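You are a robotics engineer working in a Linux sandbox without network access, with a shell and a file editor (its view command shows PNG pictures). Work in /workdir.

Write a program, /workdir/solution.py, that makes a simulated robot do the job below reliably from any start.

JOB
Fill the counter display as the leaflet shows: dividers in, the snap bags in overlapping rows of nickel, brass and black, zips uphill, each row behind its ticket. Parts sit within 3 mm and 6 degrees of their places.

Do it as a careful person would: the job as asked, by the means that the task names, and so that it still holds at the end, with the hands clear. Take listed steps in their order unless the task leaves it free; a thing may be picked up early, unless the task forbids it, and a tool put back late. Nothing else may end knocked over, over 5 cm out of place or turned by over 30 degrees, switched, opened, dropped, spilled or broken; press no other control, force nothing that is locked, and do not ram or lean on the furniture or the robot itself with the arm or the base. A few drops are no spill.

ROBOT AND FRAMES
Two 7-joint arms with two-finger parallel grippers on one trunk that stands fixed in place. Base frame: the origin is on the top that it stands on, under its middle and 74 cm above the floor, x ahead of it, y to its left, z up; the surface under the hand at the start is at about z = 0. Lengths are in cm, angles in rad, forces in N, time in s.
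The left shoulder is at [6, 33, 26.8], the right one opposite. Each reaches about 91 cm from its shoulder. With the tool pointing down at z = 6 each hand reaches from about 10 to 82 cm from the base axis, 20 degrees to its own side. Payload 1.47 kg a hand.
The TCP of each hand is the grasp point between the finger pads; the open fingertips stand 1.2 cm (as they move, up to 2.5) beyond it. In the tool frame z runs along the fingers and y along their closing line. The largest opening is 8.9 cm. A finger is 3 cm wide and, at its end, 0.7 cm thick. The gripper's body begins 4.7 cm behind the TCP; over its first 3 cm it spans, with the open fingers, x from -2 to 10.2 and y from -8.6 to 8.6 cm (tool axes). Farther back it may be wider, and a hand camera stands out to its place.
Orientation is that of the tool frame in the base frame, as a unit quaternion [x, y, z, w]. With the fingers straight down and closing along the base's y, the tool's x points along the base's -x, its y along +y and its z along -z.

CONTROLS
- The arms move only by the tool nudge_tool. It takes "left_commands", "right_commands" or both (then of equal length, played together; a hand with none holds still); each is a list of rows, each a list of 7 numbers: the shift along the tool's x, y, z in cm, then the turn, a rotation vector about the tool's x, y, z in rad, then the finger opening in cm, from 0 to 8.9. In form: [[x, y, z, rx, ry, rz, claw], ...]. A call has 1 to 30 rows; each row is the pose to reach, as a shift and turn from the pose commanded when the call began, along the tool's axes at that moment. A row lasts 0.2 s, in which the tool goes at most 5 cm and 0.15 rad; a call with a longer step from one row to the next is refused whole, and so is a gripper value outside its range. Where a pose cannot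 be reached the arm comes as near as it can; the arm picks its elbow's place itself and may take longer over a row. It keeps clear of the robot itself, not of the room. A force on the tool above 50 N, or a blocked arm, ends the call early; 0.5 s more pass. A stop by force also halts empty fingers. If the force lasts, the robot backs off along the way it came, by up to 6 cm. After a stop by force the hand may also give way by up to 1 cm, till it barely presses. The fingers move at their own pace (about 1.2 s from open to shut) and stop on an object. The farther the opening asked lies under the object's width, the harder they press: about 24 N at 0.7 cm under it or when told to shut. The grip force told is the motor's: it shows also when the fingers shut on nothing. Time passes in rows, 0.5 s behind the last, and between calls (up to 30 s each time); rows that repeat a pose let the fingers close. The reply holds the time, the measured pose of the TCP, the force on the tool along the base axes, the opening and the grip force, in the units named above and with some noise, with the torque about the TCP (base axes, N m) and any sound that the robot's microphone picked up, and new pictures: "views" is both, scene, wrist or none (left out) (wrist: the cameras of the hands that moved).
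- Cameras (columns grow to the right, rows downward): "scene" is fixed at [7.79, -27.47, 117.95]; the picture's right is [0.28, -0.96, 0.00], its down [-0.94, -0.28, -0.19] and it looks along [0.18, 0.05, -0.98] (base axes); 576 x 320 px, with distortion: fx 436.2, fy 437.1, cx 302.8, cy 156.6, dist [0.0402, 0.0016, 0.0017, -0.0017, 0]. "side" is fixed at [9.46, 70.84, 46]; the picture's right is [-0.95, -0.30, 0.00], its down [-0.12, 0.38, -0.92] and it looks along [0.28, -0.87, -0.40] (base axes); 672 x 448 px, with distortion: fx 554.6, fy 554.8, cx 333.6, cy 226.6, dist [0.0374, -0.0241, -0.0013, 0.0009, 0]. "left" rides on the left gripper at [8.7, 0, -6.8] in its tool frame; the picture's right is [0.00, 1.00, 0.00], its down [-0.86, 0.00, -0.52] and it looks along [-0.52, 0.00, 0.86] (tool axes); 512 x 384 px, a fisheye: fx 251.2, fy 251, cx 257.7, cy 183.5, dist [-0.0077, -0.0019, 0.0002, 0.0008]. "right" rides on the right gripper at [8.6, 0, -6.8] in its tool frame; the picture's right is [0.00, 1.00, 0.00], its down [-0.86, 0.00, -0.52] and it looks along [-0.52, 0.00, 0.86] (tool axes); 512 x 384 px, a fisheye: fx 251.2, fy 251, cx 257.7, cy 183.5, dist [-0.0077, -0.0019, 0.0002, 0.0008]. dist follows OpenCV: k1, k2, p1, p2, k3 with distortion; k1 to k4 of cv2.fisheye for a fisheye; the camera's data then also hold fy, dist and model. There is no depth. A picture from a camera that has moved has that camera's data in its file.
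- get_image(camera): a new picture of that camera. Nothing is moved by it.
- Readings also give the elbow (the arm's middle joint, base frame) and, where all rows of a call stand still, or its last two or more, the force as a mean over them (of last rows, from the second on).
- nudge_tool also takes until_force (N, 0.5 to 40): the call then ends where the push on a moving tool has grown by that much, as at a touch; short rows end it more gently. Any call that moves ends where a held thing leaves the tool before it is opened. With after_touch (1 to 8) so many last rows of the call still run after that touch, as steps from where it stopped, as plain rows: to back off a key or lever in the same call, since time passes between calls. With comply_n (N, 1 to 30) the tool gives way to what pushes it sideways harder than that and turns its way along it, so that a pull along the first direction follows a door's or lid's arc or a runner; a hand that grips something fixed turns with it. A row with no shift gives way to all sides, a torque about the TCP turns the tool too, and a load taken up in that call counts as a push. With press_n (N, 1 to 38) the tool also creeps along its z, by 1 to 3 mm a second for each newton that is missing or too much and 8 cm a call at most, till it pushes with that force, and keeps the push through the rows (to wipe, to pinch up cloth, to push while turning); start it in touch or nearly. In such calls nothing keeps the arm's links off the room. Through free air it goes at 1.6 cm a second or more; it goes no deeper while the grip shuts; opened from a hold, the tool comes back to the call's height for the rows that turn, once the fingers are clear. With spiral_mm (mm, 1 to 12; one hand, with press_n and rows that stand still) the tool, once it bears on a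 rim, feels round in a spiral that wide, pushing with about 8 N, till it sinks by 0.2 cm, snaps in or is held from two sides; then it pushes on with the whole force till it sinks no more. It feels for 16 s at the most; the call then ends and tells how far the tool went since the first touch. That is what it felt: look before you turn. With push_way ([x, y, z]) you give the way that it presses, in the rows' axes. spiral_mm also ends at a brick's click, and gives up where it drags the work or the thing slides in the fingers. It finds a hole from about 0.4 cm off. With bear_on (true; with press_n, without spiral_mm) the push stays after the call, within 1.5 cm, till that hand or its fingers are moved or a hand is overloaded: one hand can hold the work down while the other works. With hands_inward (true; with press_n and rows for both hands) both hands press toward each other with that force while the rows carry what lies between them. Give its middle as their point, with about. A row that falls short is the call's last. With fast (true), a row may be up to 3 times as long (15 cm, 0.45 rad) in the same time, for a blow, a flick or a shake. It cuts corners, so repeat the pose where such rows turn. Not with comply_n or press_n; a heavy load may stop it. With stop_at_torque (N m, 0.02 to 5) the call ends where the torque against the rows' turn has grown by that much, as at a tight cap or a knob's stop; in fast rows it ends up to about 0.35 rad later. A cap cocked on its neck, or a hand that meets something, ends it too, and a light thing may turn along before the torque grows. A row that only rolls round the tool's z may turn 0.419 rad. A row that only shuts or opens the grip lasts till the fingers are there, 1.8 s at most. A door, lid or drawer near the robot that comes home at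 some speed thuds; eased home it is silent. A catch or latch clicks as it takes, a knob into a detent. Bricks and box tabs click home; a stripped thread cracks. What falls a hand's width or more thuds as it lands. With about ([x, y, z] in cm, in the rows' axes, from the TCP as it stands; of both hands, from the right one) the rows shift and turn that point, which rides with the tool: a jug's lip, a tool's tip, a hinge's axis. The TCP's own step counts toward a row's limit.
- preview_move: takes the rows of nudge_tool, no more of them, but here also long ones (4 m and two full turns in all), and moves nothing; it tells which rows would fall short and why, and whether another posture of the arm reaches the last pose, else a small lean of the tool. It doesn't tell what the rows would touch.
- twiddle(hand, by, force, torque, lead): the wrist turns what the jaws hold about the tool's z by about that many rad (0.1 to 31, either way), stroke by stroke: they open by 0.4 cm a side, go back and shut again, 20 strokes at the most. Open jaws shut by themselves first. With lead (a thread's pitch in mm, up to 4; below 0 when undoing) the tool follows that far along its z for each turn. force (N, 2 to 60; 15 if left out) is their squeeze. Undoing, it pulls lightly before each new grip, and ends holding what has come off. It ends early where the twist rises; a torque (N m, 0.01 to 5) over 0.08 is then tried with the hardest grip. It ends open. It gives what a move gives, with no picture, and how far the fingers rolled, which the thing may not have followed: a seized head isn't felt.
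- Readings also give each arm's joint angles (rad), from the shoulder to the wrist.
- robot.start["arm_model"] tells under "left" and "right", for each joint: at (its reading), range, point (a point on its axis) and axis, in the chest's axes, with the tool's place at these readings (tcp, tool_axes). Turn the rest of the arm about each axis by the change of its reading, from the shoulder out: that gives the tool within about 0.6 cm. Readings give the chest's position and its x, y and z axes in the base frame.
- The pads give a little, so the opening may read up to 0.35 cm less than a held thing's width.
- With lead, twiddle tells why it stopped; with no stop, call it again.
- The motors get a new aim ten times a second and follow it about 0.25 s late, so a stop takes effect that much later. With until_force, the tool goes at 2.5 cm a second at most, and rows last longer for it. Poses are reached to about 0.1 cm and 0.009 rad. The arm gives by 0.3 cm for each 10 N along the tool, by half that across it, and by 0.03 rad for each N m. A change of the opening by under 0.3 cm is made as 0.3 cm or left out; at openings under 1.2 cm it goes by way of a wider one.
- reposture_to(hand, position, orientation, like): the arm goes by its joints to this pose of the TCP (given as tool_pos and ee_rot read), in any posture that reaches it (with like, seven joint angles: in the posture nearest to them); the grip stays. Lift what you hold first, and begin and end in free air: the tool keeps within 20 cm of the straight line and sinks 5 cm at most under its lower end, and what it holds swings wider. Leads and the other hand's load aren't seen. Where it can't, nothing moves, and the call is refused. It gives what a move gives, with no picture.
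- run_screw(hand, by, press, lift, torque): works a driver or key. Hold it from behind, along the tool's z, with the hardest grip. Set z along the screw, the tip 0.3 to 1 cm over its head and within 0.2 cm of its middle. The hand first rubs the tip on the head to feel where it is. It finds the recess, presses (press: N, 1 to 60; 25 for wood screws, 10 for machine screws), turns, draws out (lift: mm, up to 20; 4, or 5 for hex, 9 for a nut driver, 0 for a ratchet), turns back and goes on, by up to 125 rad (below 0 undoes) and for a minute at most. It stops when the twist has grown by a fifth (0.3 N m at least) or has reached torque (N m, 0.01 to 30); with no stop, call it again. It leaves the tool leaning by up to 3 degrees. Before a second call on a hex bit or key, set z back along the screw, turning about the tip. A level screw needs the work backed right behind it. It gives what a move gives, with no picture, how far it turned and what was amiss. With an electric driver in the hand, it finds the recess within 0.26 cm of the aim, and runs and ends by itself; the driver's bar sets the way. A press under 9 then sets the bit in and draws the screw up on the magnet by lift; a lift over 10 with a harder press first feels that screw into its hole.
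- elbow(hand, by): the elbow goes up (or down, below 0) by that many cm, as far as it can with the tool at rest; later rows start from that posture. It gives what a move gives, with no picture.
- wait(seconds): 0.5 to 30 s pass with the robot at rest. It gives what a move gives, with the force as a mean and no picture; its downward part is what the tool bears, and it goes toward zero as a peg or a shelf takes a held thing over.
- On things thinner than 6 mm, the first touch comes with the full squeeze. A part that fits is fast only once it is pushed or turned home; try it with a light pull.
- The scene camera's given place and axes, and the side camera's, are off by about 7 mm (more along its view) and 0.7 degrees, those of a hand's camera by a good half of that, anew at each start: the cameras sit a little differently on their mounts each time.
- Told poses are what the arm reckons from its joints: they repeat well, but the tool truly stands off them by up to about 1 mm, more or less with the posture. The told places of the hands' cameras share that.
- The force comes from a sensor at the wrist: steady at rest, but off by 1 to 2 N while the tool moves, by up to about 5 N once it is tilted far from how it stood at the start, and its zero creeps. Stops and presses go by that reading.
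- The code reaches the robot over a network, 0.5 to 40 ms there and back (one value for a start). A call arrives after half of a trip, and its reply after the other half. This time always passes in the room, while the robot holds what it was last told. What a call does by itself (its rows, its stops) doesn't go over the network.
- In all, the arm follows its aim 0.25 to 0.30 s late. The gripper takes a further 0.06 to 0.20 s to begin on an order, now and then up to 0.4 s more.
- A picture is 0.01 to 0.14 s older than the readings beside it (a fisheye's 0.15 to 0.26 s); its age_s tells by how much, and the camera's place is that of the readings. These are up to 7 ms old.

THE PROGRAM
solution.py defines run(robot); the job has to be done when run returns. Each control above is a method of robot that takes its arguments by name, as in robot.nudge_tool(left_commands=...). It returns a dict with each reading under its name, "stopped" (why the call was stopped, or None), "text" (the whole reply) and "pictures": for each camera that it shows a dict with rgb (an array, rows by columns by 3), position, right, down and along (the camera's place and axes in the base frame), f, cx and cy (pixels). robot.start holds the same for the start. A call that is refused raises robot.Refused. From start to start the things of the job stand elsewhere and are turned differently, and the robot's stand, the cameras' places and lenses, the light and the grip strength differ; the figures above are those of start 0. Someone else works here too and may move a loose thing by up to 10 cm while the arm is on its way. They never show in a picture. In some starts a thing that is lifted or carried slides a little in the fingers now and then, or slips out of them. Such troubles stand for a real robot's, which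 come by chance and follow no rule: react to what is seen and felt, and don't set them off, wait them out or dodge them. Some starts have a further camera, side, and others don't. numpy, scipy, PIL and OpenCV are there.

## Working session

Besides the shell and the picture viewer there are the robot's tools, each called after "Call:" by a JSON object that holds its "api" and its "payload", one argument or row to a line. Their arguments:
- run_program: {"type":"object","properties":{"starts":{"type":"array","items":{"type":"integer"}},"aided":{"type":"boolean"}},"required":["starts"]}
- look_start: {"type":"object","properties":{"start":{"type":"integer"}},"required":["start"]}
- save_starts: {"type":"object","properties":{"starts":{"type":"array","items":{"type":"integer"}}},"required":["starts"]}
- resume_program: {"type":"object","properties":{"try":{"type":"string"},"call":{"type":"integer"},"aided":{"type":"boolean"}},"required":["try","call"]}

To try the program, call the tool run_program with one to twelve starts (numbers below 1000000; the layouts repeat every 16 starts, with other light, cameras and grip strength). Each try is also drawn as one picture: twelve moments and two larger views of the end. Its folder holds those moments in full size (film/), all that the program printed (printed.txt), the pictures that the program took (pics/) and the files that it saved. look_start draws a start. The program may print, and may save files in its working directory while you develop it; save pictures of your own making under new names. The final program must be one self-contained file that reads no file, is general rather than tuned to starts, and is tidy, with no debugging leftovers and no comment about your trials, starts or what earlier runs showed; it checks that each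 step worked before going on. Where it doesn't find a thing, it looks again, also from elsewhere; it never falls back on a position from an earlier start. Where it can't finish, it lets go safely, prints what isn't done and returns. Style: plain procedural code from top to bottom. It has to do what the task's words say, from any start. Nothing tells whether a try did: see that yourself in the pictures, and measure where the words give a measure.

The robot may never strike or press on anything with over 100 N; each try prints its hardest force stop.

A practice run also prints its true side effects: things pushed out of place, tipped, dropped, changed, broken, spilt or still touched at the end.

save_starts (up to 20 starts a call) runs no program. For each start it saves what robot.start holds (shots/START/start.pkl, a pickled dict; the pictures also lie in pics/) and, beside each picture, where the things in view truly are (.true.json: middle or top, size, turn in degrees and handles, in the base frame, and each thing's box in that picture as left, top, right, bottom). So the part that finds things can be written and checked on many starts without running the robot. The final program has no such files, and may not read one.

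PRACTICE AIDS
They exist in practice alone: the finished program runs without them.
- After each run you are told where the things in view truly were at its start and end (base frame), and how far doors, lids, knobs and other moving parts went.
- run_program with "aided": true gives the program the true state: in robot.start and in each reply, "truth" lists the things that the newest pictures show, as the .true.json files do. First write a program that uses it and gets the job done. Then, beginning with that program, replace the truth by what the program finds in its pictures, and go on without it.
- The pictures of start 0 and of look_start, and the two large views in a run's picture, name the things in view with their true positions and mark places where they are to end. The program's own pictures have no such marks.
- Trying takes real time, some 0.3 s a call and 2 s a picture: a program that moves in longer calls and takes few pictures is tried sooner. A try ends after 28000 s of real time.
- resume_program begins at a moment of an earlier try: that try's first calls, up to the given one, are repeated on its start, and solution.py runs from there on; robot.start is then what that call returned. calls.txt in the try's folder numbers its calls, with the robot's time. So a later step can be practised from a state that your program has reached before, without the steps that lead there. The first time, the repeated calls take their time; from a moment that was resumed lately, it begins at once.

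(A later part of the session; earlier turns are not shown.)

```bash
cd /workdir; sed -n 250,470p dev/p4_see.py
```

```text
def fit_display(st, view, guess, reaches, slack=FLAT, blockers=()):
    """The display's pose and how well it agrees with the picture."""
    contents = [placed(spot, part['solid']) for part, spot in st['done']]
    pose, share, count = fit([view], guess, DISPLAY_EDGES, reaches, slack, [*st['stand'], *blockers],
                             DISPLAY_SOLIDS + contents)
    return pose, share if count >= 12 else 0.0


def spot_display(st, view, centre, blockers=()):
    """Search a picture for the display, as it last stood or turned any way. Returns its pose, or None."""
    found = search([view], DISPLAY_PATTERN, flat_pose(*centre[:2], 0), 16, 0.3, degrees(0, 178, 2), (), 3, 1.5)
    reach = np.clip(250 / np.linalg.norm(view['camera'][0] - centre), 6, 12)
    rounds = [[turned(rough, k * np.pi / 2) for k in range(4)] for score, rough in found if score > 0.3]
    for roughs in rounds + [[st['display']]] * bool(st['display']):
        fits = [fit_display(st, view, rough, (reach, reach, 4, 2), FREE, blockers) for rough in roughs]
        pose, share = max(fits, key=lambda f: f[1])
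        if share > 0.7:
            return pose
    return None


def level(pose):
    return flat_pose(*pose[0][:2], yaw_of(pose[1]))


def calibrate(st, hand, sightings):
    """Work out a hand camera's mounting error from the display's poses in several pictures."""
    seen = [(view['told'], chain(invert(view['camera']), pose)) for view, pose in sightings]

    def misses(values):
        mount, display = (values[:3], rotmat(values[3:6])), invert(flat_pose(*values[6:]))
        gaps = [chain(display, chain(chain(told, mount), local)) for told, local in seen]
        return np.concatenate([values[:3] / 0.3, values[3:6] / 0.006, values[9:] / 0.05]
                              + [np.r_[shift / 0.06, rotvec(rot) / 0.003] for shift, rot in gaps])

    last = sightings[-1][1]
    values = least_squares(misses, np.r_[np.zeros(6), last[0][:2], yaw_of(last[1]), 0], loss='soft_l1', f_scale=3).x
    st['mount'][hand], st['display'] = values[:6], flat_pose(*values[6:9])


# ---------------------------------------------------------------- the parts

COLOUR = {'nickel': GREY, 'brass': YELLOW, 'black': GREY}
PILE_INSIDE = np.r_[outline(1.9, 2.5, 1.0, 0.8), outline(0.9, 1.3, 1.0, 1.2)]
PILE_AROUND = outline(2.9, 3.5, 1.0, 0.8)
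PILE_RIM = {colour: pattern(*[(outline(2.3 + d, 2.93 + d, 0.9, 0.3), colour, -0.5 * np.sign(d))
                              for d in (-0.3, -0.12, 0.12, 0.3)]) for colour in (GREY, YELLOW)}
FLAP_INSIDE = np.r_[corners(np.linspace(-2, 2, 11), (4.8,), (0.9,)), corners((-2.2, 2.2), np.r_[3.5:4.8:5j], (0.9,))]
FLAP_AROUND = np.r_[corners(np.linspace(-2, 2, 11), (5.6,), (0.9,)), corners((-2.95, 2.95), np.r_[3.5:4.8:5j], (0.9,))]
DIVIDER_TOP = np.r_[corners(np.r_[-9.6:-2.6:8j, 2.6:9.6:8j], (0,), (3.2,)), corners(np.r_[-1.2:1.2:4j], (0,), (5.0,))]
DIVIDER_ENDS = np.vstack([edge([10 * end, -0.08, 3.2], [10 * end, 0.08, 3.2], -end * X, GLARE, 1) for end in (-1, 1)])
TICKET_RIM = (-3, -1.83), (3, -1.83), (3, 1.83), (-3, 1.83)
TICKET_WORD = corners(np.linspace(-2.3, 2.3, 30), np.linspace(0.65, 1.2, 4), (0,))
TICKET_MARGINS = corners((-2.5, -2.3, 2.3, 2.5), (-0.3, -0.1, 0.1), (0,))
TICKET_FACE = corners(np.linspace(-2.6, 2.6, 7), (0,), (2.4, 3.1, 3.8))
TICKET_AROUND = np.r_[corners(np.linspace(-2.6, 2.6, 5), (-1.2, 1.2), (3.1,)), corners((-3.7, 3.7), (0,), (2.4, 3.1, 3.8))]


def top_edges(stretches, band):
    """The top of an upright plate as a stripe seen from above, from its stretches as (from, to, height)."""
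    return np.vstack([edge([a, 0, z], [b, 0, z], Y, LIGHT, round((b - a) / 1.1), band) for a, b, z in stretches])


def grip_on(heading, pitch, tip, reach=2.35):
    """The tool's pose in a part's frame, from the lowest point of the fingertips."""
    rot = tool_down(heading, pitch)
    return np.array(tip, float) + 1.5 * abs(np.sin(pitch)) * Z - reach * rot[:, 2], rot


def fallen_plate(rim, colour, layer, sign):
    """The looks of a plate's face, in a frame with y toward its top edge and z out of that face."""
    starts = np.c_[rim, np.zeros(len(rim))]
    ways = np.roll(starts, -1, 0) - starts
    edges = np.vstack([edge(start + 0.05 * way, start + 0.95 * way, sign * np.cross(Z, way) / length, layer,
                            round(np.sqrt(6 * length)))
                       for start, way, length in zip(starts, ways, np.linalg.norm(ways, axis=1))])
    border, inward = (edges[:, :3] + edges[:, 3:6]) / 2, sign * edges[:, 6:9]
    return {'pattern': pattern(*[(border + d * inward, colour, 0.5 * np.sign(d)) for d in (-0.8, -0.22, 0.22, 0.8)]),
            'edges': edges, 'upright': ((starts[0, 1] - 0.35) * Y, turn(X, -np.pi / 2))}


def divider():
    top = np.vstack([top_edges([(-9.7, -2.6, 3.2), (-1.3, 1.3, 5.0), (2.6, 9.7, 3.2)], -0.15)]
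                    + 5 * [edge([10 * end, -0.08, 3.2], [10 * end, 0.08, 3.2], -end * X, LIGHT, 1) for end in (-1, 1)])
    sides = [edge([3 * end, 0.15 * side, 3.2], [9.7 * end, 0.15 * side, 3.2], -side * Y, GLARE, 10)
             for end in (-1, 1) for side in (-1, 1)]
    beside = np.r_[DIVIDER_TOP + 0.9 * Y, DIVIDER_TOP - 0.9 * Y]
    within, beyond = (corners((-b, -a, a, b), (0,), (3.2,)) for a, b in ((9.4, 9.8), (10.3, 10.8)))
    rim = [(-10, -1.45), (10, -1.45), (10, 1.45), (2.3, 1.45), (1.6, 3.25), (-1.6, 3.25), (-2.3, 1.45), (-10, 1.45)]
    pinches = [(abs(x) / 8, grip_on(heading, 0, (x, 0, -0.6), fingertip(2.8)))
               for x in (-8, -5.5, 5.5, 8) for heading in (0, np.pi)]
    return {'name': 'divider', 'kind': 'divider', 'finish': None,
            'fallen': {**fallen_plate(rim, WHITE, LIGHT, 1), 'span': 2.8, 'give': 0.25, 'pinches': pinches},
            'pattern': pattern((DIVIDER_TOP, WHITE, 0.8), (beside, WHITE, -1.2), (within, WHITE, 0.5), (beyond, WHITE, -0.5)),
            'yaws': degrees(0, 178, 2), 'look': (21, -0.45, (0.35, -0.35)),
            'edges': top, 'top edges': top, 'held edges': np.vstack(sides + 7 * [DIVIDER_ENDS]), 'seen from above': X + Y,
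            'grips': [(4 * abs(pitch), grip_on(heading, pitch, (0.7 * np.cos(heading), 0, 2.95)))
                      for heading in (0, np.pi) for pitch in (0, -0.2, 0.2, -0.4)],
            'open': 2.0, 'shut': 0.0, 'widths': (0.245, 0.42), 'release': 1.4, 'camera floor': 6.2, 'lead': 0, 'aside': 0,
            'way in': ((-0.2, 5.3), (-0.2, 4.5), (-0.2, 2.9), (0.08, 2.9), (0.03, -0.15)), 'allowed': 0.7, 'top': 5.0,
            'tries': ((0, 0), (0.15, 0), (-0.15, 0), (0, 0.1), (0, -0.1), (0.3, 0), (-0.3, 0)),
            'points': corners(np.linspace(-10, 10, 7), (0,), (0.4, 3.2)),
            'solid': solid(np.r_[corners((-10, 10), (-0.35, 0.35), (0.4, 3.3)),
                                 corners((-1.7, 1.7), (-0.35, 0.35), (5.1,))])}


def ticket(finish):
    """Each finish has a layer in which it stands out from the wood, as brighter (1) or darker (-1).

    A ticket that lies flat is so thin that only the corners of leaning fingers get hold of it."""
    colour, layer, sign = {'nickel': (GREY, TINT, 1), 'brass': (YELLOW, HAZE, -1), 'black': (DARK, LIGHT, -1)}[finish]
    rim = [edge([3.03 * end, 0, 1.8], [3.03 * end, 0, 3.9], -sign * end * X, layer, 3) for end in (-1, 1)]
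    rim.append(edge([-2.8, 0, 4.13], [2.8, 0, 4.13], -sign * Z, layer, 5))
    held = []
    for end in (-X, X):
        held += [edge(3 * end + 0.7 * Z, 3 * end + 3.7 * Z, Y, layer, 3, -0.1 * sign, end),
                 edge(3 * end + [0, -0.05, 0.4], 3 * end + [0, 0.05, 0.4], -sign * end, layer, 1, 0, 4 * end),
                 edge(0.2 * end + 4 * Z, 2.8 * end + 4 * Z, Y, layer, 4, -0.1 * sign),
                 edge(3 * end + [0, -0.05, 4], 3 * end + [0, 0.05, 4], -sign * end, layer, 1, 0, -4 * end)]
    pinches = [(8 * (0.7 - lean), grip_on(-np.pi / 2, -lean, (0, -1.1 + 1.5 * np.cos(lean), -0.6), fingertip(6.0)))
               for lean in (0.7, 0.5)]
    return {'name': finish + ' ticket', 'kind': 'ticket', 'finish': finish,
            'fallen': {**fallen_plate(TICKET_RIM, colour, layer, sign), 'span': 6.0, 'give': 0.18, 'pinches': pinches},
            'pattern': pattern((TICKET_FACE, colour, 1), (TICKET_AROUND, colour, -1.2)),
            'yaws': degrees(0, 175, 5), 'look': (20, 0.25, (1.25, 1.57, 1.9)),
            'edges': np.vstack(rim), 'held edges': np.vstack(held), 'seen from above': 0 * Y,
            'top edges': top_edges([(-2.7, 2.7, 4.0)], 0.1 if finish == 'black' else -0.1),
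            'grips': [(3 * abs(pitch), grip_on(heading, pitch, (2.4 * np.cos(heading) * -pitch, 0, 2.1)))
                      for heading in (0, np.pi) for pitch in (0, -0.25, 0.25, -0.5, 0.5, -0.7)],
            'open': 2.0, 'shut': 0.0, 'widths': (0.12, 0.255), 'release': 1.3, 'camera floor': 5.6, 'lead': 0, 'aside': -1.6,
            'way in': ((-1.6, 4.0), (0, 1.8), (0, -0.1)), 'allowed': 0.55, 'top': 4.0, 'tries': ((0, 0), (0.2, 0), (-0.2, 0)),
            'points': corners((-3, 0, 3), (0,), (0.4, 4.0)),
            'solid': solid(corners((-3.3, 3.3), (-0.4, 0.4), (0.4, 4.1)))}


def bag(finish, tier=0):
    """Beside the dividers' tabs, the fingers must lean toward the bag's foot for the knuckles to stay clear."""
    colour = COLOUR[finish]
    leans = (0.19, 0.36, 0.52) if tier else (0.19, 0.36, 0.52, 0.75, 0)
    pinches = [(abs(y) + 2 * abs(skew), grip_on(side * np.pi / 2 + skew, 0, (0, y, -0.7), fingertip(4.8)))
               for side in (1, -1) for y in (0, -1.3, 1.3) for skew in (0, -0.3, 0.3)]
    return {'name': finish + ' bag', 'kind': 'bag', 'finish': finish,
            'fallen': {'pattern': pattern((PILE_INSIDE - Z, colour, 1), (PILE_AROUND - Z, colour, -1)),
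                       'span': 4.8, 'give': 0.33, 'pinches': pinches},
            'pattern': pattern((PILE_INSIDE, colour, 1), (PILE_AROUND, colour, -1)),
            'yaws': degrees(0, 170, 10), 'look': (18, -0.45, (0.8, 1.57, 2.35)),
            'grips': [(12 * (lean - 0.19) ** 2, grip_on(side * np.pi / 2, -side * lean, (0, 0, 0.25), 2.3))
                      for side in (1, -1) for lean in leans],
            'open': 6.8, 'shut': 4.15, 'widths': (4.35, 5.4), 'release': 5.4, 'camera floor': 6.2, 'lead': 1.0, 'aside': 0,
            'seen from above': X, 'points': corners((-2.6, 2.6), (-3.3, 1, 5.5), (0, 1.8)),
            'solid': solid(corners((-2.6, 2.6), (-3.3, 3.6), (-0.1, 1.8)))}


def shine(views, pose, inside, around, percentile):
    """How bright a part is against what lies around it."""
    ratios = []
    for view in views:
        part, rest = (values_at(view, LIGHT, apply(pose, points)) for points in (inside, around))
        if np.isfinite(part).mean() > 0.6 and np.isfinite(rest).mean() > 0.3:
            ratios.append((np.nanpercentile(part, percentile) / np.nanmedian(rest)) ** 2)
    return np.median(ratios) if ratios else np.nan


def wrong_finish(part, views, pose):
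    """Nickel and black share a tint; they differ in brightness."""
    if part['finish'] not in ('nickel', 'black'):
        return False
    if part['kind'] == 'bag':
        bright = shine(views, pose, PILE_INSIDE, outline(3.1, 3.7, 1.0, 0.8), 70) / 0.68
    else:
        bright = shine(views, pose, TICKET_FACE, TICKET_AROUND, 50) / 0.42
    return bright < 1 if part['finish'] == 'nickel' else bright > 1


def flap(view, pose):
    """How clearly the clear film of a zip flap stands out beyond the pile's +y end."""
    steps = values_at(view, HAZE, apply(pose, FLAP_INSIDE)) - values_at(view, HAZE, apply(pose, FLAP_AROUND))
    return np.nanmedian(steps) if np.isfinite(steps).sum() > 7 else np.nan


def lettering(views, pose):
    """How much ink a ticket has where its big word belongs, and how pale the ground of that word is."""
    inks = []
    for view in views:
        word, margins = (values_at(view, LIGHT, apply(pose, points)) for points in (TICKET_WORD, TICKET_MARGINS))
        way = view['camera'][0] - pose[0]
        if np.isfinite(word.sum() + margins.sum()) and abs(way @ pose[1][:, 2]) > 0.3 * np.linalg.norm(way):
            inks.append((word.std() / word.mean(), np.median(margins) ** 2 / word.mean()))
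    return np.mean(inks, 0) if inks else np.zeros(2)


def fit_plate(part, views, rough):
    """A fallen plate's exact pose near a rough one, as (how sure that is, pose). A slot may hide its foot."""
    edges, upright = part['fallen']['edges'], abs(rough[1][2, 1]) > 0.9
    if upright:
        rough = turned(rough, np.pi * (rough[1][2, 1] < 0))
        edges = edges[apply(rough, edges[:, :3] + edges[:, 3:6])[:, 2] - rough[0][2] > -2.0]
    pose, share, count = fit(views, rough, edges, (7, 4, 2) if upright else (4, 3, 2), (0.3, 0.5, 0.3, 0.15, 0.08, 0.08))
    if part['kind'] == 'ticket':
        (ink, pale), blank = lettering(views, pose), 0 if upright else lettering(views, turned(pose, np.pi))[0]
        if blank > ink:
            pose = turned(pose, np.pi)
            (ink, pale), blank = lettering(views, pose), ink
        note('  plate? %.2f %d' % (share, count), pose[0], pose[1][:, 1], 'ink %.3f %.3f %.2f' % (ink, blank, pale)) if share > 0.4 else 0  #dbg
        share *= ramp(ink - blank, 0, 0.04) * ((pale < 0.33 + 0.22 * pose[1][2, 2]) == (part['finish'] == 'black'))
    else: note('  plate? %.2f %d' % (share, count), pose[0], pose[1][:, 1]) if share > 0.4 else 0  #dbg
    return share * (count >= 12), pose


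def fit_pile(view, part, rough, reach, swing_degrees):
    """A pile's exact pose near a rough one, as (score, pose)."""
    yaws = degrees(-swing_degrees, swing_degrees, 1.0)
    return search([view], PILE_RIM[COLOUR[part['finish']]], rough, reach, 0.05, yaws)[0]
```

```bash
cd /workdir; sed -n 1,400p dev/p5_job.py
```

```text
# ---------------------------------------------------------------- looking around

SWEEP = ((0, 0), (4, 28), (4, -28), (-14, 36), (-14, -36), (18, -34), (18, 30), (-16, 0))
ZONE = 52.0
HOVER = 7.5
MOST_FAILURES = 16


def look_any(st, target, distance, headings=None, pitch=-0.45):
    return (look(st, st['main'], target, distance, headings, pitch)
            or look(st, other(st['main']), target, distance, headings, pitch))


def sweep(st, distance, offsets):
    """Pictures of the table around the display."""
    views = [look_any(st, st['display'][0] + [*offset, 0], distance) for offset in offsets]
    return [view for view in views if view]


def find_display(st):
    """Find the display roughly with the fixed camera, then exactly from above. Returns that view."""
    for attempt in range(3):
        scene = make_view(st['robot'].get_image(camera='scene')['pictures']['scene'])
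        found = search([scene], DISPLAY_PATTERN, flat_pose(40, 0, 0), (40, 100), 0.7, degrees(0, 175, 5), (), 2, 15)
        places = [pose[0] for score, pose in found if score > 0.15]
        if attempt == 2:
            places += [np.array([32.0, y, 0]) for y in (0, -25, 25, -50, 50, -75, 75)]
        for place in places:
            st['main'] = min(HANDS, key=lambda h: apart(place, st['arms'][h]['base']))
            view = look(st, st['main'], place, 42)
            pose = view and spot_display(st, view, place)
            if pose:
                st['display'] = level(pose)
                return view
        take_over(st, HANDS[attempt % 2])
        park(st, HANDS[attempt % 2])
    raise Setback('the display is nowhere to be seen')


def calibrate_hand(st, hand):
    """Picture the display from all sides, to learn how a hand's camera sits on its mount."""
    sightings = []
    for quarter in range(4):
        headings = yaw_of(st['display'][1]) + quarter * np.pi / 2 + np.array([-0.4, 0.4])
        view = look(st, hand, st['display'][0] + 2 * Z, 25, headings, -0.1)
        pose = view and spot_display(st, view, st['display'][0])
        if pose:
            sightings = [s for s in sightings if apart(s[1][0], pose[0]) < 1.5] + [(view, pose)]
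            st['display'] = level(pose)
    if len(sightings) < 2:
        st['hands'] = [other(hand)]
        raise Setback(f"the {hand} hand's camera can't make out the display")
    calibrate(st, hand, sightings)
    note('calibrated', hand, len(sightings), st['mount'][hand], st['display'][0], np.degrees(yaw_of(st['display'][1])))  #dbg
    st['calibrated'].append(hand)
    return [view for view, _ in sightings]


def survey(st):
    """Map the table from high up, then calibrate the camera of the hand that is nearer to the display.

    Whatever lies beyond the mapped zone counts as tall."""
    for hand in HANDS:
        rise(st, hand, HIGH)
    views = [find_display(st), *sweep(st, 44, SWEEP[1:3])]
    beyond = flat_pose(65, st['display'][0][1], 0)
    for score, rough in search(views, LEAFLET_PATTERN, beyond, (20, 40), 0.7, degrees(-150, -30, 3)):
        note('leaflet %.2f' % score, rough[0], np.degrees(yaw_of(rough[1])))  #dbg
        if score > 0.55:
            exact = search(views, LEAFLET_PATTERN, rough, 2, 0.25, degrees(-4, 4, 1))[0][1]
            st['tall'].append(placed(exact, LEAFLET))
    st['tall'] += [solid(corners((20, 100), beyond[0][1] + side * np.array([ZONE + 3, 160]), (0, 28))) for side in (-1, 1)]
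    st['surveyed'] = True
    views += calibrate_hand(st, st['main'])
    st['views'] = [remount(view, st['mount'][view['hand']]) for view in views]


def is_loose(st, pose, views):
    """Whether a place lies on the open table, near the display and with bare wood around it."""
    local = apply(invert(st['display']), pose[0])
    wood = np.concatenate([values_at(view, WOOD, apply(pose, outline(4.6, 4.6, 0.3, 1.0))) for view in views])
    return ((abs(local[0]) > 13 or abs(local[1]) > 12) and abs(pose[0][1] - st['display'][0][1]) < ZONE
            and clearance(pose[0] + Z, tall_solids(st)) > 0.3 and (wood > 0.5).sum() > 0.4 * np.isfinite(wood).sum())


def candidates(st, part, views, centre, reach, count):
    """Places on the open table that look like the part, as (score, pose), the best first."""
    found = search(views, part['pattern'], flat_pose(*centre[:2], 0), reach, 0.2, part['yaws'], tall_solids(st), count)
    found = [(score - 0.3 * wrong_finish(part, views, pose), pose) for score, pose in found if is_loose(st, pose, views)]
    return sorted([f for f in found if f[0] > 0.42], key=lambda f: -f[0])


def guesses(st, part):
    """Likely places of a part: from the first pictures of the table, then from new ones."""
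    taken = [placed(pose, kind['solid']) for kind, pose in st['emptied']]
    found = [f for f in candidates(st, part, st['views'], st['display'][0], (36, ZONE), 24)
             if clearance(f[1][0] + Z, taken) > 0.8]
    note('guesses', part['name'], ['%.2f (%.0f,%.0f)' % (s, *p[0][:2]) for s, p in found[:5]])  #dbg
    yield from [level(pose) for kind, pose in st['emptied'] if kind['kind'] == part['kind'] == 'ticket'][-1:]
    found = [(score - 0.12 * (clearance(pose[0] + Z, st['stand'][:2]) < 13), pose)
             for score, pose in found[:3] if score > 0.7 * found[0][0]]
    yield from [pose for _, pose in sorted(found, key=lambda f: -f[0])]
    for name, place in st['falls'][::-1]:
        if name == part['name']:
            for st['dropped'] in (place, level(shifted(place, (st['display'][0] - place[0]) / 2)), level(st['display'])):
                yield st['dropped']
    for offset in SWEEP:
        for view in sweep(st, 34, [offset]):
            found = candidates(st, part, [view], view['camera'][0], 26, 12)
            note('sweep', offset, ['%.2f (%.0f,%.0f)' % (s, *p[0][:2]) for s, p in found[:5]])  #dbg
            yield from [pose for _, pose in found[:2]]


def refine(part, view, rough, edges):
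    """A standing or lying part's exact pose near a rough one, or None if it isn't there."""
    if part['kind'] == 'bag':
        score, pose = fit_pile(view, part, rough, 0.9, 12)
        note('  pile %.2f' % score, pose[0], truth_error(part, pose))  #dbg
        return pose if score > 0.18 else None
    pose, share, count = fit([view], rough, part[edges], (6, 4, 2), (0.5, 0.5, 0.03, 0.002, 0.002, 0.05))
    note('  plate %.2f %d' % (share, count), pose[0], truth_error(part, pose))  #dbg
    least_share, least_count = (0.55, 3) if edges == 'top edges' else (0.7, 6)
    return chain(rough, level(chain(invert(rough), pose))) if share >= least_share and count >= least_count else None


def recognise(st, part, view, near):
    """The exact pose of such a part in a picture, near the given place if there are several, or None."""
    for _, rough in sorted(candidates(st, part, [view], near, 16, 10), key=lambda f: apart(f[1][0], near) / 40 - f[0])[:3]:
        rough = search([view], part['pattern'], rough, 0.6, 0.1, degrees(-6, 6, 1.5))[0][1]
        pose = refine(part, view, rough, 'edges')
        if pose and not wrong_finish(part, [view], pose):
            return pose
    return None


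def inspect(st, part, guess):
    """Look closely at a likely place. Returns the part's pose, with a bag's zip toward +y, or None."""
    distance, pitch, slants = part['look']
    used = []
    for _ in range(4):
        headings = [yaw_of(guess[1]) + half + slant for half in (0, np.pi) for slant in slants]
        headings = [h for h in headings if all(abs(wrap(h - u)) > 0.15 for u in used)]
        view = look_any(st, guess[0] + 2 * Z, distance, headings, pitch) or look_any(st, guess[0] + Z, distance + 7)
        pose = view and recognise(st, part, view, guess[0])
        if pose is None:
            return None
        if apart(pose[0], guess[0]) < 4 and abs(wrap(yaw_of(pose[1]) - yaw_of(guess[1]), np.pi)) < 0.5:
            if part['kind'] != 'bag':
                return pose
            ahead, behind = flap(view, pose), flap(view, turned(pose, np.pi))
            note('  flap %.3f %.3f shine %.2f' % (ahead, behind, shine([view], pose, PILE_INSIDE, outline(3.1, 3.7, 1.0, 0.8), 70)))  #dbg
            if max(ahead, behind) > 0.012 and max(ahead, behind) > 2.5 * min(ahead, behind):
                return pose if ahead > behind else turned(pose, np.pi)
            used.append(np.arctan2(-view['tool'][1][1, 0], -view['tool'][1][0, 0]))
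        guess = pose
    return None


def track_display(st, view, blockers=(), trust=1.0):
    """Bring the display's pose up to date from a picture. Returns whether the picture showed it."""
    fits = [fit_display(st, view, level(st['display']), reaches, FLAT, blockers) for reaches in ((3, 2), (7, 4, 2))]
    pose, share = max(fits, key=lambda f: f[1])
    if share < 0.72:
        pose = spot_display(st, view, st['display'][0], blockers)
    note('  display %.2f' % share, pose and pose[0], pose and np.degrees(yaw_of(pose[1])).round(2))  #dbg
    if pose is None:
        return False
    change = pose[0] - st['display'][0]
    st['display'] = shifted(pose, (trust - 1) * change) if np.linalg.norm(change) < 0.3 else pose
    return True


def bare(view, pose):
    """What share of the table under and around a bag at this pose is bare in the picture."""
    wood = values_at(view, WOOD, apply(pose, corners(np.r_[-4.5:4.5:10j], np.r_[-4:6:11j], (0.9,))))
    return np.nan_to_num(wood, nan=0.7).mean()


# ---------------------------------------------------------------- picking and placing

def reach_for(st, hand, pose, gap, floor):
    """Postures in which the hand can come straight down to the pose with its camera above the floor's height."""
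    refused = [hand == h and np.linalg.norm(pose[0] - p[0]) < 1.5 and np.linalg.norm(rotvec(pose[1].T @ p[1])) < 0.12
               for h, p in st['refused']]
    if any(refused) or apply(pose, [10.2, 0, -5.9])[2] < floor:
        return []
    return postures(st, hand, [shifted(pose, HOVER * Z), pose], gap)


def choose(st, part, source, targets, hands=None):
    """The easiest way to take a part to one of the targets, as (hand, grip, postures at the source, target)."""
    best, least = None, np.inf
    ways = [(penalty + 3 * (hand != st['main']), hand, grip)
            for hand in hands or st['hands'] for penalty, grip in part['grips']]
    for penalty, hand, grip in sorted(ways, key=lambda w: w[0]):
        if penalty > least:
            break
        picks = reach_for(st, hand, chain(source, grip), part['open'], part['camera floor'])
        for extra, target in targets:
            if not picks or penalty + picks[0][0] + extra > least:
                continue
            puts = reach_for(st, hand, chain(chain(st['display'], target), grip), part['release'], 5.3)
            for pick, put in ((a, b) for a in picks for b in puts):
                cost = penalty + extra + pick[0] + put[0] + effort(pick[1], put[1])
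                if cost < least:
                    best, least = (hand, grip, [(p[0] + (p is not pick), p[1]) for p in picks], target), cost
    return best


def approach(st, hand, pose, options, aside=0):
    """Bring the hand over a pose that it can come down to. A pose that the robot won't take isn't chosen again."""
    if not (travel(st, hand, shifted(pose, HOVER * Z + aside), options) and can_slide(st, hand, pose)):
        st['refused'].append((hand, pose))
        raise Setback(f"the {hand} hand can't get there")


def lower(st, hand, goal, force):
    """Go down gently till something firm is in the way. Returns how far the hand stays above the goal."""
    short = np.inf
    while True:
        arrived = slide(st, hand, goal, 0.4, until_force=force)
        before, short = short, st['aim'][hand][0][2] - goal[0][2]
        note('  lower short %.2f' % short, st['now'][hand + '_contact_force']) if not arrived else 0  #dbg
        if arrived or short < 0.3 or before - short < 0.25:
            return short


def feel_for_slot(st, hand):
    """Press the load down in a small spiral till it sinks in."""
    reply = st['robot'].nudge_tool(**{hand + '_commands': [[0, 0, 0, 0, 0, 0, st['gap'][hand]]] * 2},
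                                   press_n=6, spiral_mm=5, push_way=(-st['aim'][hand][1][2]).tolist())
    note('  spiral', pose_now({'now': reply}, hand)[0] - pose_now(st, hand)[0], reply['time_s'] - st['now']['time_s'])  #dbg
    settle(st, hand, reply, pose_now({'now': reply}, hand))


def let_go(st, hand, gap):
    """Open the fingers and draw the hand up."""
    st['load'] = None
    set_gap(st, hand, gap)
    rise(st, hand, st['aim'][hand][0][2] + HOVER + 1, 1.5)


def held_pose(part, view, hold):
    """A plate's pose in the hand as the picture shows it; it may have slid down."""
    expected = chain(view['tool'], hold)
    for sag in (2.0, 0.02):
        pose, share, count = fit([view], expected, part['held edges'], (9, 5, 3, 2), (0.4, 0.1, sag, 0.003, 0.003, 0.02))
        if -1.8 < pose[0][2] - expected[0][2] < -0.4:
            break
    note('  held %.2f %d' % (share, count), chain(invert(expected), pose)[0], np.degrees(rotvec(chain(invert(expected), pose)[1])), view['gap'], 'TRUE', truth_held(part, expected))  #dbg
    note('  end', measure(view, pose, DIVIDER_ENDS, 2, ())[3]) if part['kind'] == 'divider' else 0  #dbg
    if part['kind'] == 'divider' and part['failures'] < 2:
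        if share < 0.45 or (measure(view, pose, DIVIDER_ENDS, 2, ())[3] < 0.06).any():
            raise Setback("the divider doesn't sit straight in the fingers")
    return chain(invert(view['tool']), pose) if share >= 0.6 else hold


def grasp(st, part, hand):
    """Shut the fingers. Returns whether they hold something as thick as the part."""
    return part['widths'][0] < set_gap(st, hand, part['shut']) < part['widths'][1]


def take_up(st, part, hand, points, back):
    """Take note of the load in a hand, and of the tool's pose at which it can be put back."""
    gap = gap_now(st, hand)
    st['load'], st['dropped'] = {**part, 'from': back, 'points': points, 'least gap': gap - min(0.3, gap / 2)}, None


def lift(st, hand):
    here = st['aim'][hand]
    slide(st, hand, shifted(here, 1.5 * Z), 0.5)
    rise(st, hand, here[0][2] + HOVER + 0.5)


def pick(st, part, source, plan):
    """Grasp and lift a part, every other time with the fingers less wide. Returns its pose in the hand."""
    hand, grip, options, _ = plan
    opening = part['release'] + 0.3 if part['failures'] % 2 else part['open']
    take_over(st, hand)
    set_gap(st, hand, opening)
    approach(st, hand, chain(source, grip), options)
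    seen = refine(part, snap(st, hand), source, 'top edges')
    if seen and apart(seen[0], source[0]) < 0.85:
        shift, rot = chain(invert(source), seen if hand in st['calibrated'] else source)
        source = chain(source, (shift * part['seen from above'], rot if part['kind'] == 'divider' else np.eye(3)))
    elif part['failures'] < 2:
        raise Setback(f"the {part['name']} is no longer where it was")
    at, hold = chain(source, grip), invert(grip)
    if source[1][2, 2] < 0.99:
        lower(st, hand, shifted(at, 3 * source[1][:, 2]), 5)
    if lower(st, hand, at, 5) > 0.6 or not grasp(st, part, hand):
        note('  missed', gap_now(st, hand))  #dbg
        let_go(st, hand, opening)
        raise Setback(f"the fingers missed the {part['name']}")
    note('  gripped', gap_now(st, hand), st['now'][hand + '_grip_force'], st['now'][hand + '_contact_force'])  #dbg
    st['emptied'].append((part, source))
    take_up(st, part, hand, apply(hold, part['points']), at)
    lift(st, hand)
    return hold


def hover(st, part, hand, hold, target, heights=()):
    """Hold a part over its target and picture both, then from the lower heights. Returns the tool's pose at the target."""
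    heights, at = list(heights), chain(chain(st['display'], target), invert(hold))
    for round_number in range(len(heights) + 4):
        over, here = shifted(at, st['display'][1] @ [0, part['aside'], 0]), st['aim'][hand]
        if clearance(apply(over, hand_points(0.0)), st['stand']) < 0.5:
            over = at
        if apart(over[0], here[0]) > 1.8 or np.linalg.norm(rotvec(at[1].T @ here[1])) > 0.1:
            rise(st, hand, at[0][2] + HOVER)
            approach(st, hand, at, reach_for(st, hand, at, part['release'], 0), over[0] - at[0])
        elif heights:
            slide(st, hand, shifted(over, heights.pop(0) * Z), 1.5)
        elif round_number:
            return at
        view = snap(st, hand)
        seen = hold if part['kind'] == 'bag' else held_pose(part, view, hold)
        load = placed(chain(view['tool'], seen), part['solid'])
        if not track_display(st, view, [load], 0.5 if part['kind'] == 'bag' else 1.0):
            raise Setback('the display is out of sight')
        seat = apply(st['display'], target[0]), level(st['display'])[1] @ target[1]
        at = chain(seat, invert(seen))
    raise Setback('the display keeps moving')


def press_home(st, part, hand, target):
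    """Let go of a plate and press on its top with one fingertip. Returns how far it stands too high."""
    here = st['aim'][hand]
    tips = apply(here, hand_points(0.0))[:, 2].min()
    if tips < WALL_Z:
        slide(st, hand, shifted(here, (WALL_Z - tips) * Z), 0.3)
    aside = 0.35 * here[1][:, 1] * np.sign(here[1][:, 1] @ (here[0] - st['arms'][hand]['base']))
    top = shifted(here, (target[0][2] + part['top'] - tips) * Z)
    st['load'] = None
    set_gap(st, hand, part['release'])
    rise(st, hand, top[0][2] + 1.6, 1.0)
    set_gap(st, hand, 0.0)
    slide(st, hand, shifted(top, aside + 0.9 * Z), 0.4)
    high = lower(st, hand, shifted(top, aside - 0.8 * Z), 4) - 0.8
    note('  stands high by %.2f' % high)  #dbg
    slide(st, hand, shifted(top, (2.0 + max(high, 0)) * Z), 1.0)
    if high < -0.45:
        st['dropped'] = flat_pose(*here[0][:2], 0)
        raise Setback(f"the {part['name']} has fallen over")
    return high


def insert(st, part, hand, hold, target):
    """Lower a plate into its slot, a little to one side after another if it catches."""
    for shift in part['tries']:
        at = hover(st, part, hand, hold, chain(target, ([*shift, 0], np.eye(3))), [part['way in'][0][1]])
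        *way, seat = [shifted(at, st['display'][1] @ [0, back, height]) for back, height in part['way in']]
        if all(lower(st, hand, goal, 3.5) < 0.4 for goal in way[1:]):
            if lower(st, hand, seat, 3.5) > part['allowed'] and part['kind'] == 'ticket':
                feel_for_slot(st, hand)
            held, load = st['aim'][hand], st['load']
            if held[0][2] - seat[0][2] < part['allowed']:
                if press_home(st, part, hand, target) < 0.35:
                    return
                set_gap(st, hand, part['release'])
                lower(st, hand, held, 4)
                set_gap(st, hand, part['shut'])
                st['load'] = load
        note('  insert failed', shift)  #dbg
        rise(st, hand, way[0][0][2], 0.5)
    raise Setback(f"the {part['name']} won't go into its slot")


def deliver(st, part, hand, hold, target):
    if part['kind'] == 'bag':
        at = hover(st, part, hand, hold, target)
        if not slide(st, hand, shifted(at, 4 * Z), 1.5) or lower(st, hand, at, 4) > 1.5:
            raise Setback(f"something is in the way of the {part['name']}")
        let_go(st, hand, part['release'])
    else:
        insert(st, part, hand, hold, target)
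        rise(st, hand, st['aim'][hand][0][2] + HOVER - 2)


def set_down(st, hand, pose):
    """Put the load down with the tool at the pose or, if the hand can't get there, right below it."""
    load = st['load']
    rise(st, hand, pose[0][2] + HOVER)
    if not travel(st, hand, shifted(pose, HOVER * Z), reach_for(st, hand, pose, load['release'], 0)):
        pose = shifted(st['aim'][hand], (pose[0][2] - st['aim'][hand][0][2]) * Z)
    lower(st, hand, pose, 4)
    let_go(st, hand, load['release'])
    return level(pose)


def put_back(st):
    """Put the load, if there is one, back where it came from."""
    try:
        if st['load']:
            st['dropped'] = set_down(st, st['working'], st['load']['from'])
    except Setback:
        pass


def relay(st, part, source, targets):
```

```bash
cd /workdir; sed -n 400,800p dev/p5_job.py
```

```text
def relay(st, part, source, targets):
    """Carry a bag to a bare place from which it can be taken to a target. Returns its new pose, or None."""
    places = [pose for kind, pose in st['emptied'] if kind['kind'] == 'bag' and apart(pose[0], source[0]) > 9]
    for place in sorted(places, key=lambda p: apart(p[0], source[0])):
        ends = [(0, chain(invert(st['display']), pose)) for pose in (place, turned(place, np.pi))
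                if choose(st, part, pose, targets)]
        plan = choose(st, part, source, ends, HANDS)
        view = plan and look_any(st, place[0], 22)
        if view and bare(view, place) > 0.93:
            hold, place = pick(st, part, source, plan), chain(st['display'], plan[3])
            note('  relay to', place[0])  #dbg
            set_down(st, plan[0], chain(place, invert(hold)))
            return place
    return None


def drag(st, source, height, goals):
    """Draw a lying part, with the fingertips on it, to the first goal within reach. Returns that goal, or None."""
    presses = [grip_on(heading, pitch, (0, 0, height), 2.42) for pitch in (0, 0.12, 0.3, -0.3)
               for heading in np.arange(8) * np.pi / 4]
    for goal, hand in ((goal, hand) for goal in goals for hand in (st['main'], other(st['main']))):
        for press in presses:
            at = chain(source, press)
            options = postures(st, hand, [shifted(at, HOVER * Z), at, chain(goal, press)], 0.0)
            if options:
                take_over(st, hand)
                set_gap(st, hand, 0.0)
                if travel(st, hand, shifted(at, HOVER * Z), options):
                    lower(st, hand, shifted(at, -0.6 * Z), 3)
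                    note('  drag', goal[0] - source[0], st['aim'][hand][0] - at[0], st['now'][hand + '_contact_force'])  #dbg
                    slide(st, hand, chain(goal, chain(invert(source), st['aim'][hand])), 0.3, press_n=6)
                    note('  dragged', pose_now(st, hand)[0] - at[0], st['now'][hand + '_contact_force'])  #dbg
                    st['aim'][hand] = pose_now(st, hand)
                    let_go(st, hand, 0.0)
                    return level(goal)
    return None


def bag_goals(st, part, source, targets):
    """Places near a bag where there is room to grasp it, the best first."""
    goals = [shifted(source, length * way) for length in (4, 6.5) for way in RING]
    goals.sort(key=lambda goal: -bare(st['view'], goal) - 0.05 * min(clearance(goal[0] + Z, tall_solids(st)), 9))
    return [goal for goal in goals[:12] if choose(st, part, goal, targets)][:5] or goals[:2]


# ---------------------------------------------------------------- things that have fallen

def find_bag(st, part, place):
    """The pose of a bag that lies near a place, on the table or on top of something, or None."""
    shape, top = part['fallen'], look_any(st, place, 30)
    seated = [apply(st['display'], spot[0]) for kind, spot in st['done']
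              if kind['kind'] == 'bag' and COLOUR[kind['finish']] == COLOUR[part['finish']]]
    found = top and search([top], shape['pattern'], flat_pose(*place[:2], 0, 2), 16, 0.2, part['yaws'], tall_solids(st), 8)
    found = [(score - apart(pose[0], place) / 50, pose) for score, pose in found or []
             if score > 0.4 and all(apart(pose[0], spot) > 3.2 for spot in seated)]
    note('  stray?', ['%.2f (%.0f,%.0f)' % (s, *p[0][:2]) for s, p in found])  #dbg
    for _, rough in sorted(found, key=lambda f: -f[0])[:3]:
        views = [look_any(st, rough[0], 21, yaw_of(rough[1]) + side * np.pi / 2 + np.array([0, -0.4, 0.4]), -0.1)
                 for side in (-1, 1)]
        views = [top] + [view for view in views if view]
        score, pose = max((search(views, shape['pattern'], shifted(rough, height * Z), 2, 0.1, degrees(-9, 9, 3))[0]
                           for height in np.arange(-1.8, 4.5, 0.4)), key=lambda f: f[0])
        note('  stray level %.2f' % score, pose[0], np.degrees(yaw_of(pose[1])).round(), truth_list(part))  #dbg
        if score > 0.4:
            return pose
    return None


def all_round(st, place):
    """Slanting pictures of a place from four sides."""
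    views = []
    for hand in (st['main'], other(st['main'])):
        if len(views) < 3:
            sides = [look(st, hand, place + 2 * Z, 25, side * np.pi / 2 + np.array([0, -0.4, 0.4]), 0.0) for side in range(4)]
            views += [view for view in sides if view]
    return views


def find_plate(st, part, place):
    """The pose of a plate that has fallen near a place, whichever way it lies or stands, or None."""
    seated = [placed(chain(st['display'], spot), kind['solid']) for kind, spot in st['done'] if kind['kind'] != 'bag']
    for _ in range(2):
        views = st['around'] = all_round(st, place * [1, 1, 0])
        roughs = views and search_space(views, part['fallen']['pattern'], place, st['dice'], tall_solids(st) + seated)
        fits = [fit_plate(part, views, rough) for rough in roughs[:8]]
        fits = [(sure - apart(pose[0], place) / 60, pose) for sure, pose in fits
                if sure > 0.55 and clearance(pose[0], seated) > 0]
        if not fits:
            return None
        pose = max(fits, key=lambda f: f[0])[1]
        note('  fallen', pose[0], 'up', pose[1][:, 1], 'normal', pose[1][:, 2], truth_list(part))  #dbg
        if apart(pose[0], place) < 8:
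            break
        place = pose[0]
    return shifted(level(pose), 0.12 * Z) if pose[0][2] < 0.33 and pose[1][2, 2] > 0.98 else pose


def clutter(st, points):
    """From 0 to 1, how much there is on the table at the points, by the two pictures that show it barest."""
    return 1 - np.sort(np.nan_to_num([values_at(view, BARE, points) for view in st['around']]), 0)[-2:].mean(0)


def finger_places(part, at):
    """Where the open fingers come down beside a fallen part."""
    span = part['fallen']['span']
    aside = span / 2 + np.array([0.6, 1.0, 1.4])
    points = apply(at, corners(np.linspace(-1.4, 1.4, 5), np.r_[-aside, aside], (fingertip(span) - 0.6,)))
    return points - (points[:, 2:] - points[:, 2].min()) * Z


def plate_goals(st, part, pose):
    """Places near a lying plate with bare table on the way and beside its edges, the best first; with a turn, if need be."""
    points, _, weights = part['fallen']['pattern']
    body = apply(pose, points[weights > 0]) * [1, 1, 0]
    own = [solid((body + np.r_[0.2 * RING - Z, 0.2 * RING + Z][:, None]).reshape(-1, 3))]
    grips = [chain(pose, grip) for _, grip in part['fallen']['pinches']]
    fingers = np.array([finger_places(part, at) for at in grips]) * [1, 1, 0]
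    reachable = pose[1][2, 2] < 0.95 or any(reach_for(st, st['main'], at, 7.4, 5.6) for at in grips)

    def cost(shift):
        swept, beside = (np.where(distances(p[..., None, :], own)[0] < 0.5, 0.25, clutter(st, p))
                         for p in (body + np.linspace(shift / 5, shift, 5)[:, None], fingers + shift))
        downhill = np.clip(2 * pose[1][:, 2] @ shift / np.linalg.norm(shift), -0.5, 0.3)
        return 2 * swept.mean() + beside.mean(1).min() + np.linalg.norm(shift) / 40 - downhill

    shifts = sorted((length * way for length in (2, 3.5, 5, 7) for way in RING), key=cost)
    note('  goals', ['%s %.2f' % (s[:2], cost(s)) for s in shifts[:3]])  #dbg
    return [flat_pose(*(pose[0] + shift)[:2], 0 if reachable else 0.8, pose[0][2]) for shift in shifts[:4]]


def in_display(st, place):
    return (np.abs(apply(invert(st['display']), place)[:2]) < (12.6, 11.4)).all()


def pinches(st, part, pose):
    """Ways to pinch a fallen part with nothing else between the fingers, as (hand, grip, tool's pose, postures)."""
    span = part['fallen']['span']
    swept = corners(np.linspace(-1.5, 1.5, 7), np.linspace(-span / 2 - 1.5, span / 2 + 1.5, 40), (fingertip(span),))
    walls = [placed(st['display'], wall) for wall in DISPLAY_SOLIDS[1:5]]
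    walls += [placed(chain(st['display'], spot), kind['solid']) for kind, spot in st['done'] if kind['kind'] != 'bag']
    ways = []
    for penalty, grip in part['fallen']['pinches']:
        at = chain(pose, grip)
        crowded = 0 if part['kind'] == 'bag' or in_display(st, at[0]) else clutter(st, finger_places(part, at)).mean()
        while clearance(apply(at, swept), walls) < 0.05:
            at, penalty = shifted(at, 0.1 * Z), penalty + 0.6
        for hand in HANDS if crowded < 0.25 + 0.02 * part['failures'] else ():
            options = reach_for(st, hand, at, span + 1.4, 5.6)
            if options:
                cost = penalty + 8 * crowded + options[0][0] + 2 * (hand != st['main'])
                ways.append((cost + part['failures'] * st['dice'].random() / 2, hand, grip, at, options))
    return [way[1:] for way in sorted(ways, key=lambda w: w[0])]


def pinch(st, part, pose, hand, at, options):
    """Take hold of a fallen part by two opposite edges and lift it. Returns the tool's pose in the part's frame."""
    span = part['fallen']['span']
    take_over(st, hand)
    set_gap(st, hand, span + 1.2)
    approach(st, hand, at, options)
    short = lower(st, hand, at, 4)
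    if short > 1.6 or set_gap(st, hand, span - 0.5) < span - part['fallen']['give']:
        note('  pinch missed %.2f' % short, gap_now(st, hand), st['now'][hand + '_contact_force'])  #dbg
        let_go(st, hand, span + 1.2)
        part['missed'] = True
        raise Setback(f"the fingers missed the {part['name']}")
    note('  pinched %.2f' % short, gap_now(st, hand), st['now'][hand + '_grip_force'], st['now'][hand + '_contact_force'])  #dbg
    grip = chain(invert(pose), st['aim'][hand])
    take_up(st, {**part, 'release': span + 1.0}, hand, apply(invert(grip), part['fallen']['pattern'][0]), st['aim'][hand])
    lift(st, hand)
    return grip


def backed(pose):
    return chain(pose, (-9 * Z, np.eye(3)))


def plan_meeting(st, part, giver, grip, targets):
    """Where the hands can meet with a plate between them, as (the giver's pose, the other hand's plan, its pose)."""
    best, least = None, np.inf
    for x, y, yaw in ((x, y, yaw) for x in (32, 40, 25) for y in (0, -10, 10) for yaw in (0, -0.5, 0.5)):
        plate = np.array([x, y, 16.0]), turn(Z, yaw + np.pi * (giver == 'left')) @ turn(X, np.pi / 4 - grip[1][1, 2] / 3)
        offer, upright = chain(plate, grip), chain(plate, part['fallen']['upright'])
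        gives = postures(st, giver, [backed(offer), offer], part['fallen']['span'] + 1.4)
        plan = gives and gives[0][0] < least and choose(st, part, upright, targets, [other(giver)])
        takes = plan and postures(st, plan[0], [backed(chain(upright, plan[1])), chain(upright, plan[1])], 4.0)
        if takes and gives[0][0] + takes[0][0] < least:
            best, least = (offer, plan, chain(upright, plan[1])), gives[0][0] + takes[0][0]
        if least < 1:
            break
    return best


def beside_other(st, hand, move):
    """Make a move of one hand while the other stays where it is."""
    joints = joints_now(st, other(hand))
    tool, pivots, _ = forward(st['arms'][other(hand)], joints)
    st['tall'].append(solid(np.r_[apply(tool, hand_points(gap_now(st, other(hand)))), pivots[3:] + 5 * Z, pivots[3:] - 5 * Z]))
    st['working'], index = hand, len(st['tall']) - 1
    done = move()
    del st['tall'][index]
    return done


def hand_over(st, part, giver, offer, plan, take):
    """Pass a plate that is pinched by its edges to the other hand, which takes it by its faces."""
    taker, load = plan[0], st['load']
    if not travel(st, giver, offer, postures(st, giver, [offer, backed(offer)], gap_now(st, giver))):
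        raise Setback(f"the {giver} hand can't get there")
    st['load'], st['dropped'] = None, flat_pose(*offer[0][:2], 0)
    set_gap(st, taker, 4.0)
    options = postures(st, taker, [backed(take), take], 4.0)
    near = beside_other(st, taker, lambda: travel(st, taker, backed(take), options))
    taken = near and slide(st, taker, take, 0.8) and grasp(st, part, taker)
    note('  hand-over', near, taken, gap_now(st, taker), st['now'][taker + '_contact_force'], truth_snap(st, taker, part))  #dbg
    keeper, leaver = (taker, giver) if taken else (giver, taker)
    set_gap(st, leaver, load['release'] if taken else 4.0)
    if near:
        slide(st, leaver, backed(st['aim'][leaver]), 1.5)
    beside_other(st, leaver, lambda: park(st, leaver))
    st['working'] = keeper
    if not taken:
        st['load'] = load
        raise Setback(f"the {taker} hand can't take the {part['name']} over")
    homes = [pose for kind, pose in st['emptied'] if kind['name'] == part['name']] or [chain(st['display'], plan[3])]
    take_up(st, part, taker, apply(invert(plan[1]), part['points']), chain(homes[0], plan[1]))


def stand_up(st, part, pose, targets):
    """Bring a lying plate to one of the targets, by way of both hands, or else draw it to where there is more room.

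    Returns that target, or None."""
    ready = pose[1][2, 2] > 0.8 and (in_display(st, pose[0]) or not part['missed'])
    for giver, grip, at, options in pinches(st, part, pose) if ready else ():
        meeting = other(giver) in st['hands'] and plan_meeting(st, part, giver, grip, targets)
        if meeting:
            offer, plan, take = meeting
            taker = plan[0]
            if taker not in st['calibrated']:
                calibrate_hand(st, taker)
            depth = (pinch(st, part, pose, giver, at, options)[0] - grip[0]) @ grip[1][:, 2]
            hand_over(st, part, giver, chain(offer, (depth * Z, np.eye(3))), plan, take)
            deliver(st, part, taker, invert(plan[1]), plan[3])
            return plan[3]
    goal = drag(st, flat_pose(*pose[0][:2], 0, pose[0][2]), 0.15, plate_goals(st, part, pose))
    st['dropped'], part['missed'] = goal or st['dropped'], False
    return None


def take_back(st, part, pose):
    """Lift a bag off whatever it has fallen on and lay it where a bag has been. Returns its new pose."""
    places = [turned(place, half) for kind, place in st['emptied'][::-1] if kind['kind'] == 'bag' for half in (0, np.pi)]
    for hand, _, at, options in pinches(st, part, pose):
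        for place in places:
            back = chain(shifted(place, Z), chain(invert(pose), at))
            if apart(place[0], pose[0]) > 8 and reach_for(st, hand, back, 6.2, 5.6):
                pinch(st, part, pose, hand, at, options)
                set_down(st, hand, back)
                return place
    raise Setback(f"the fallen {part['name']} is out of reach")


# ---------------------------------------------------------------- the job

def sits_right(st, part, spot):
    """Whether a bag has come to rest on its spot. A plate has been felt to be home."""
    view = snap(st, st['working'])
    track_display(st, view, trust=0.5)
    expected = chain(st['display'], spot)
    if part['kind'] != 'bag':
        note('  seated TRUE', truth_in_display(part, spot))  #dbg
        return True
    score, pose = fit_pile(view, part, expected, 1.2, 14)
    shift, rot = chain(invert(expected), pose)
    note('  misfit %.2f' % score, shift, np.degrees(rotvec(rot)), 'TRUE', truth_in_display(part, spot))  #dbg
    return score > 0.25 and abs(shift[0]) < 0.65 and abs(shift[1] - 0.35) < 0.8 and abs(yaw_of(rot)) < 0.22


def bring(st, part, source, plan):
    if plan[0] not in st['calibrated']:
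        calibrate_hand(st, plan[0])
    note(part['name'], 'at', source[0], 'plan', plan[0], plan[1][1][:, 2], plan[2][0][1])  #dbg
    deliver(st, part, plan[0], pick(st, part, source, plan), plan[3])
    return plan[3]


def attempt_bag(st, part, targets):
    """Take a bag one step on from where it is thought to be. Returns the target that it is now on, or None."""
    fallen = st['dropped'] and find_bag(st, part, st['dropped'][0])
    if fallen and fallen[0][2] > 1.5:
        st['dropped'] = level(fallen)
        part['near'] = take_back(st, part, fallen)
        return None
    st['dropped'] = None
    source = part['near'] = inspect(st, part, level(fallen or part['near']))
    plan = source and choose(st, part, source, targets)
    if plan and part['failures'] % 4 != 3:
        return bring(st, part, source, plan)
    if source:
        part['near'] = ((not plan and relay(st, part, source, targets))
                        or drag(st, source, 1.7, bag_goals(st, part, source, targets)))
    return None


def attempt_plate(st, part, targets):
    """Take a divider or ticket one step on from where it is thought to be. Returns the target that it is now on, or None."""
    source = None if st['dropped'] else inspect(st, part, part['near'])
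    if not source:
        fallen = find_plate(st, part, (st['dropped'] or part['near'])[0])
        if fallen and fallen[1][2, 1] < 0.66:
            st['dropped'] = level(fallen)
            return stand_up(st, part, fallen, targets)
        source = fallen and chain(fallen, part['fallen']['upright'])
        in_slot = source[0][2] < 0.6 and source[1][2, 2] > 0.98 if source else st['dropped']
        source = (in_slot and inspect(st, part, level(source or part['near']))) or source
    if source and part['kind'] == 'ticket' and source[1][:, 1] @ source[0] < 0:
        source = turned(source, np.pi)
    plan = source and choose(st, part, source, targets)
    part['near'] = st['dropped'] = plan and level(source)
    return plan and bring(st, part, source, plan)


def fill(st, part, spots):
    """Fetch a part and put it on one of the spots, given as (cost, pose in the display's frame)."""
    targets = [(cost, chain(spot, (part['lead'] * Y, np.eye(3)))) for cost, spot in spots]
    attempt = attempt_bag if part['kind'] == 'bag' else attempt_plate
    part['failures'], part['missed'], st['dropped'] = 0, False, None
    for guess in guesses(st, part):
        part['near'], limit = guess, min(part['failures'] + 10, MOST_FAILURES)
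        while part['near'] and part['failures'] < limit:
            try:
                target = attempt(st, part, targets)
                if target:
                    spot = chain(target, (-part['lead'] * Y, np.eye(3)))
                    if sits_right(st, part, spot):
                        st['done'].append((part, spot))
                        return
                    st['dropped'] = level(chain(st['display'], spot))
            except Setback as reason:
                note('SETBACK', reason)  #dbg
                if 'slipped' in str(reason): after_slip(st, part)  #dbg
                put_back(st)
            part['failures'] += bool(part['near'])
        if part['failures'] == MOST_FAILURES:
            break
    raise Setback(f"no {part['name']} can be found and brought to its place")


def bag_spot(finish, tier):
    rot = turn(X, SLOPE)
    return np.array([LANE_X[finish], RAMP_Y[tier], FLOOR_Z]) + rot @ [0, 3.5, 0.12], rot


def begin(robot):
    start = robot.start
    st = {'robot': robot, 'now': start, 'arms': {h: read_arm(start, h) for h in HANDS}, 'tall': [], 'done': [],
          'display': None, 'hands': HANDS, 'refused': [], 'emptied': [], 'falls': [], 'calibrated': [], 'surveyed': False, 'working': None, 'load': None, 'dropped': None,
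          'gap': dict.fromkeys(HANDS, 8.9), 'mount': {h: np.zeros(6) for h in HANDS}, 'dice': np.random.default_rng(0)}
    st['aim'] = {h: pose_now(st, h) for h in HANDS}
    st['lens'] = {h: chain(invert(st['aim'][h]), make_view(start['pictures'][h])['told']) for h in HANDS}
    st['stand'] = stand_solids(st)
    return st


def divider_spots(st):
    free = [x for x in (-SLOT_X, SLOT_X) if all(abs(spot[0][0] - x) > 1 for _, spot in st['done'])]
    return [(0, flat_pose(x, 0.9, yaw, 0.2)) for x in free for yaw in (np.pi / 2, -np.pi / 2)]


def ticket_spots(finish):
    return [(4 * half, flat_pose(LANE_X[finish], POCKET_Y, half * np.pi, 0.2)) for half in (0, 1)]


def run(robot):
    st = begin(robot)
    watch(st)  #dbg
    try:
        survey(st)
        for _ in range(2):
            fill(st, divider(), divider_spots(st))
        for tier in (2, 1, 0):
            for finish in FINISHES:
                fill(st, bag(finish, tier), [(0, bag_spot(finish, tier))])
        for finish in ('brass', 'black', 'nickel'):
            fill(st, ticket(finish), ticket_spots(finish))
        park(st, st['working'])
    except Setback as reason:
        print('Not finished:', reason)
    finally:  #dbg
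        finish_log(st)  #dbg
```

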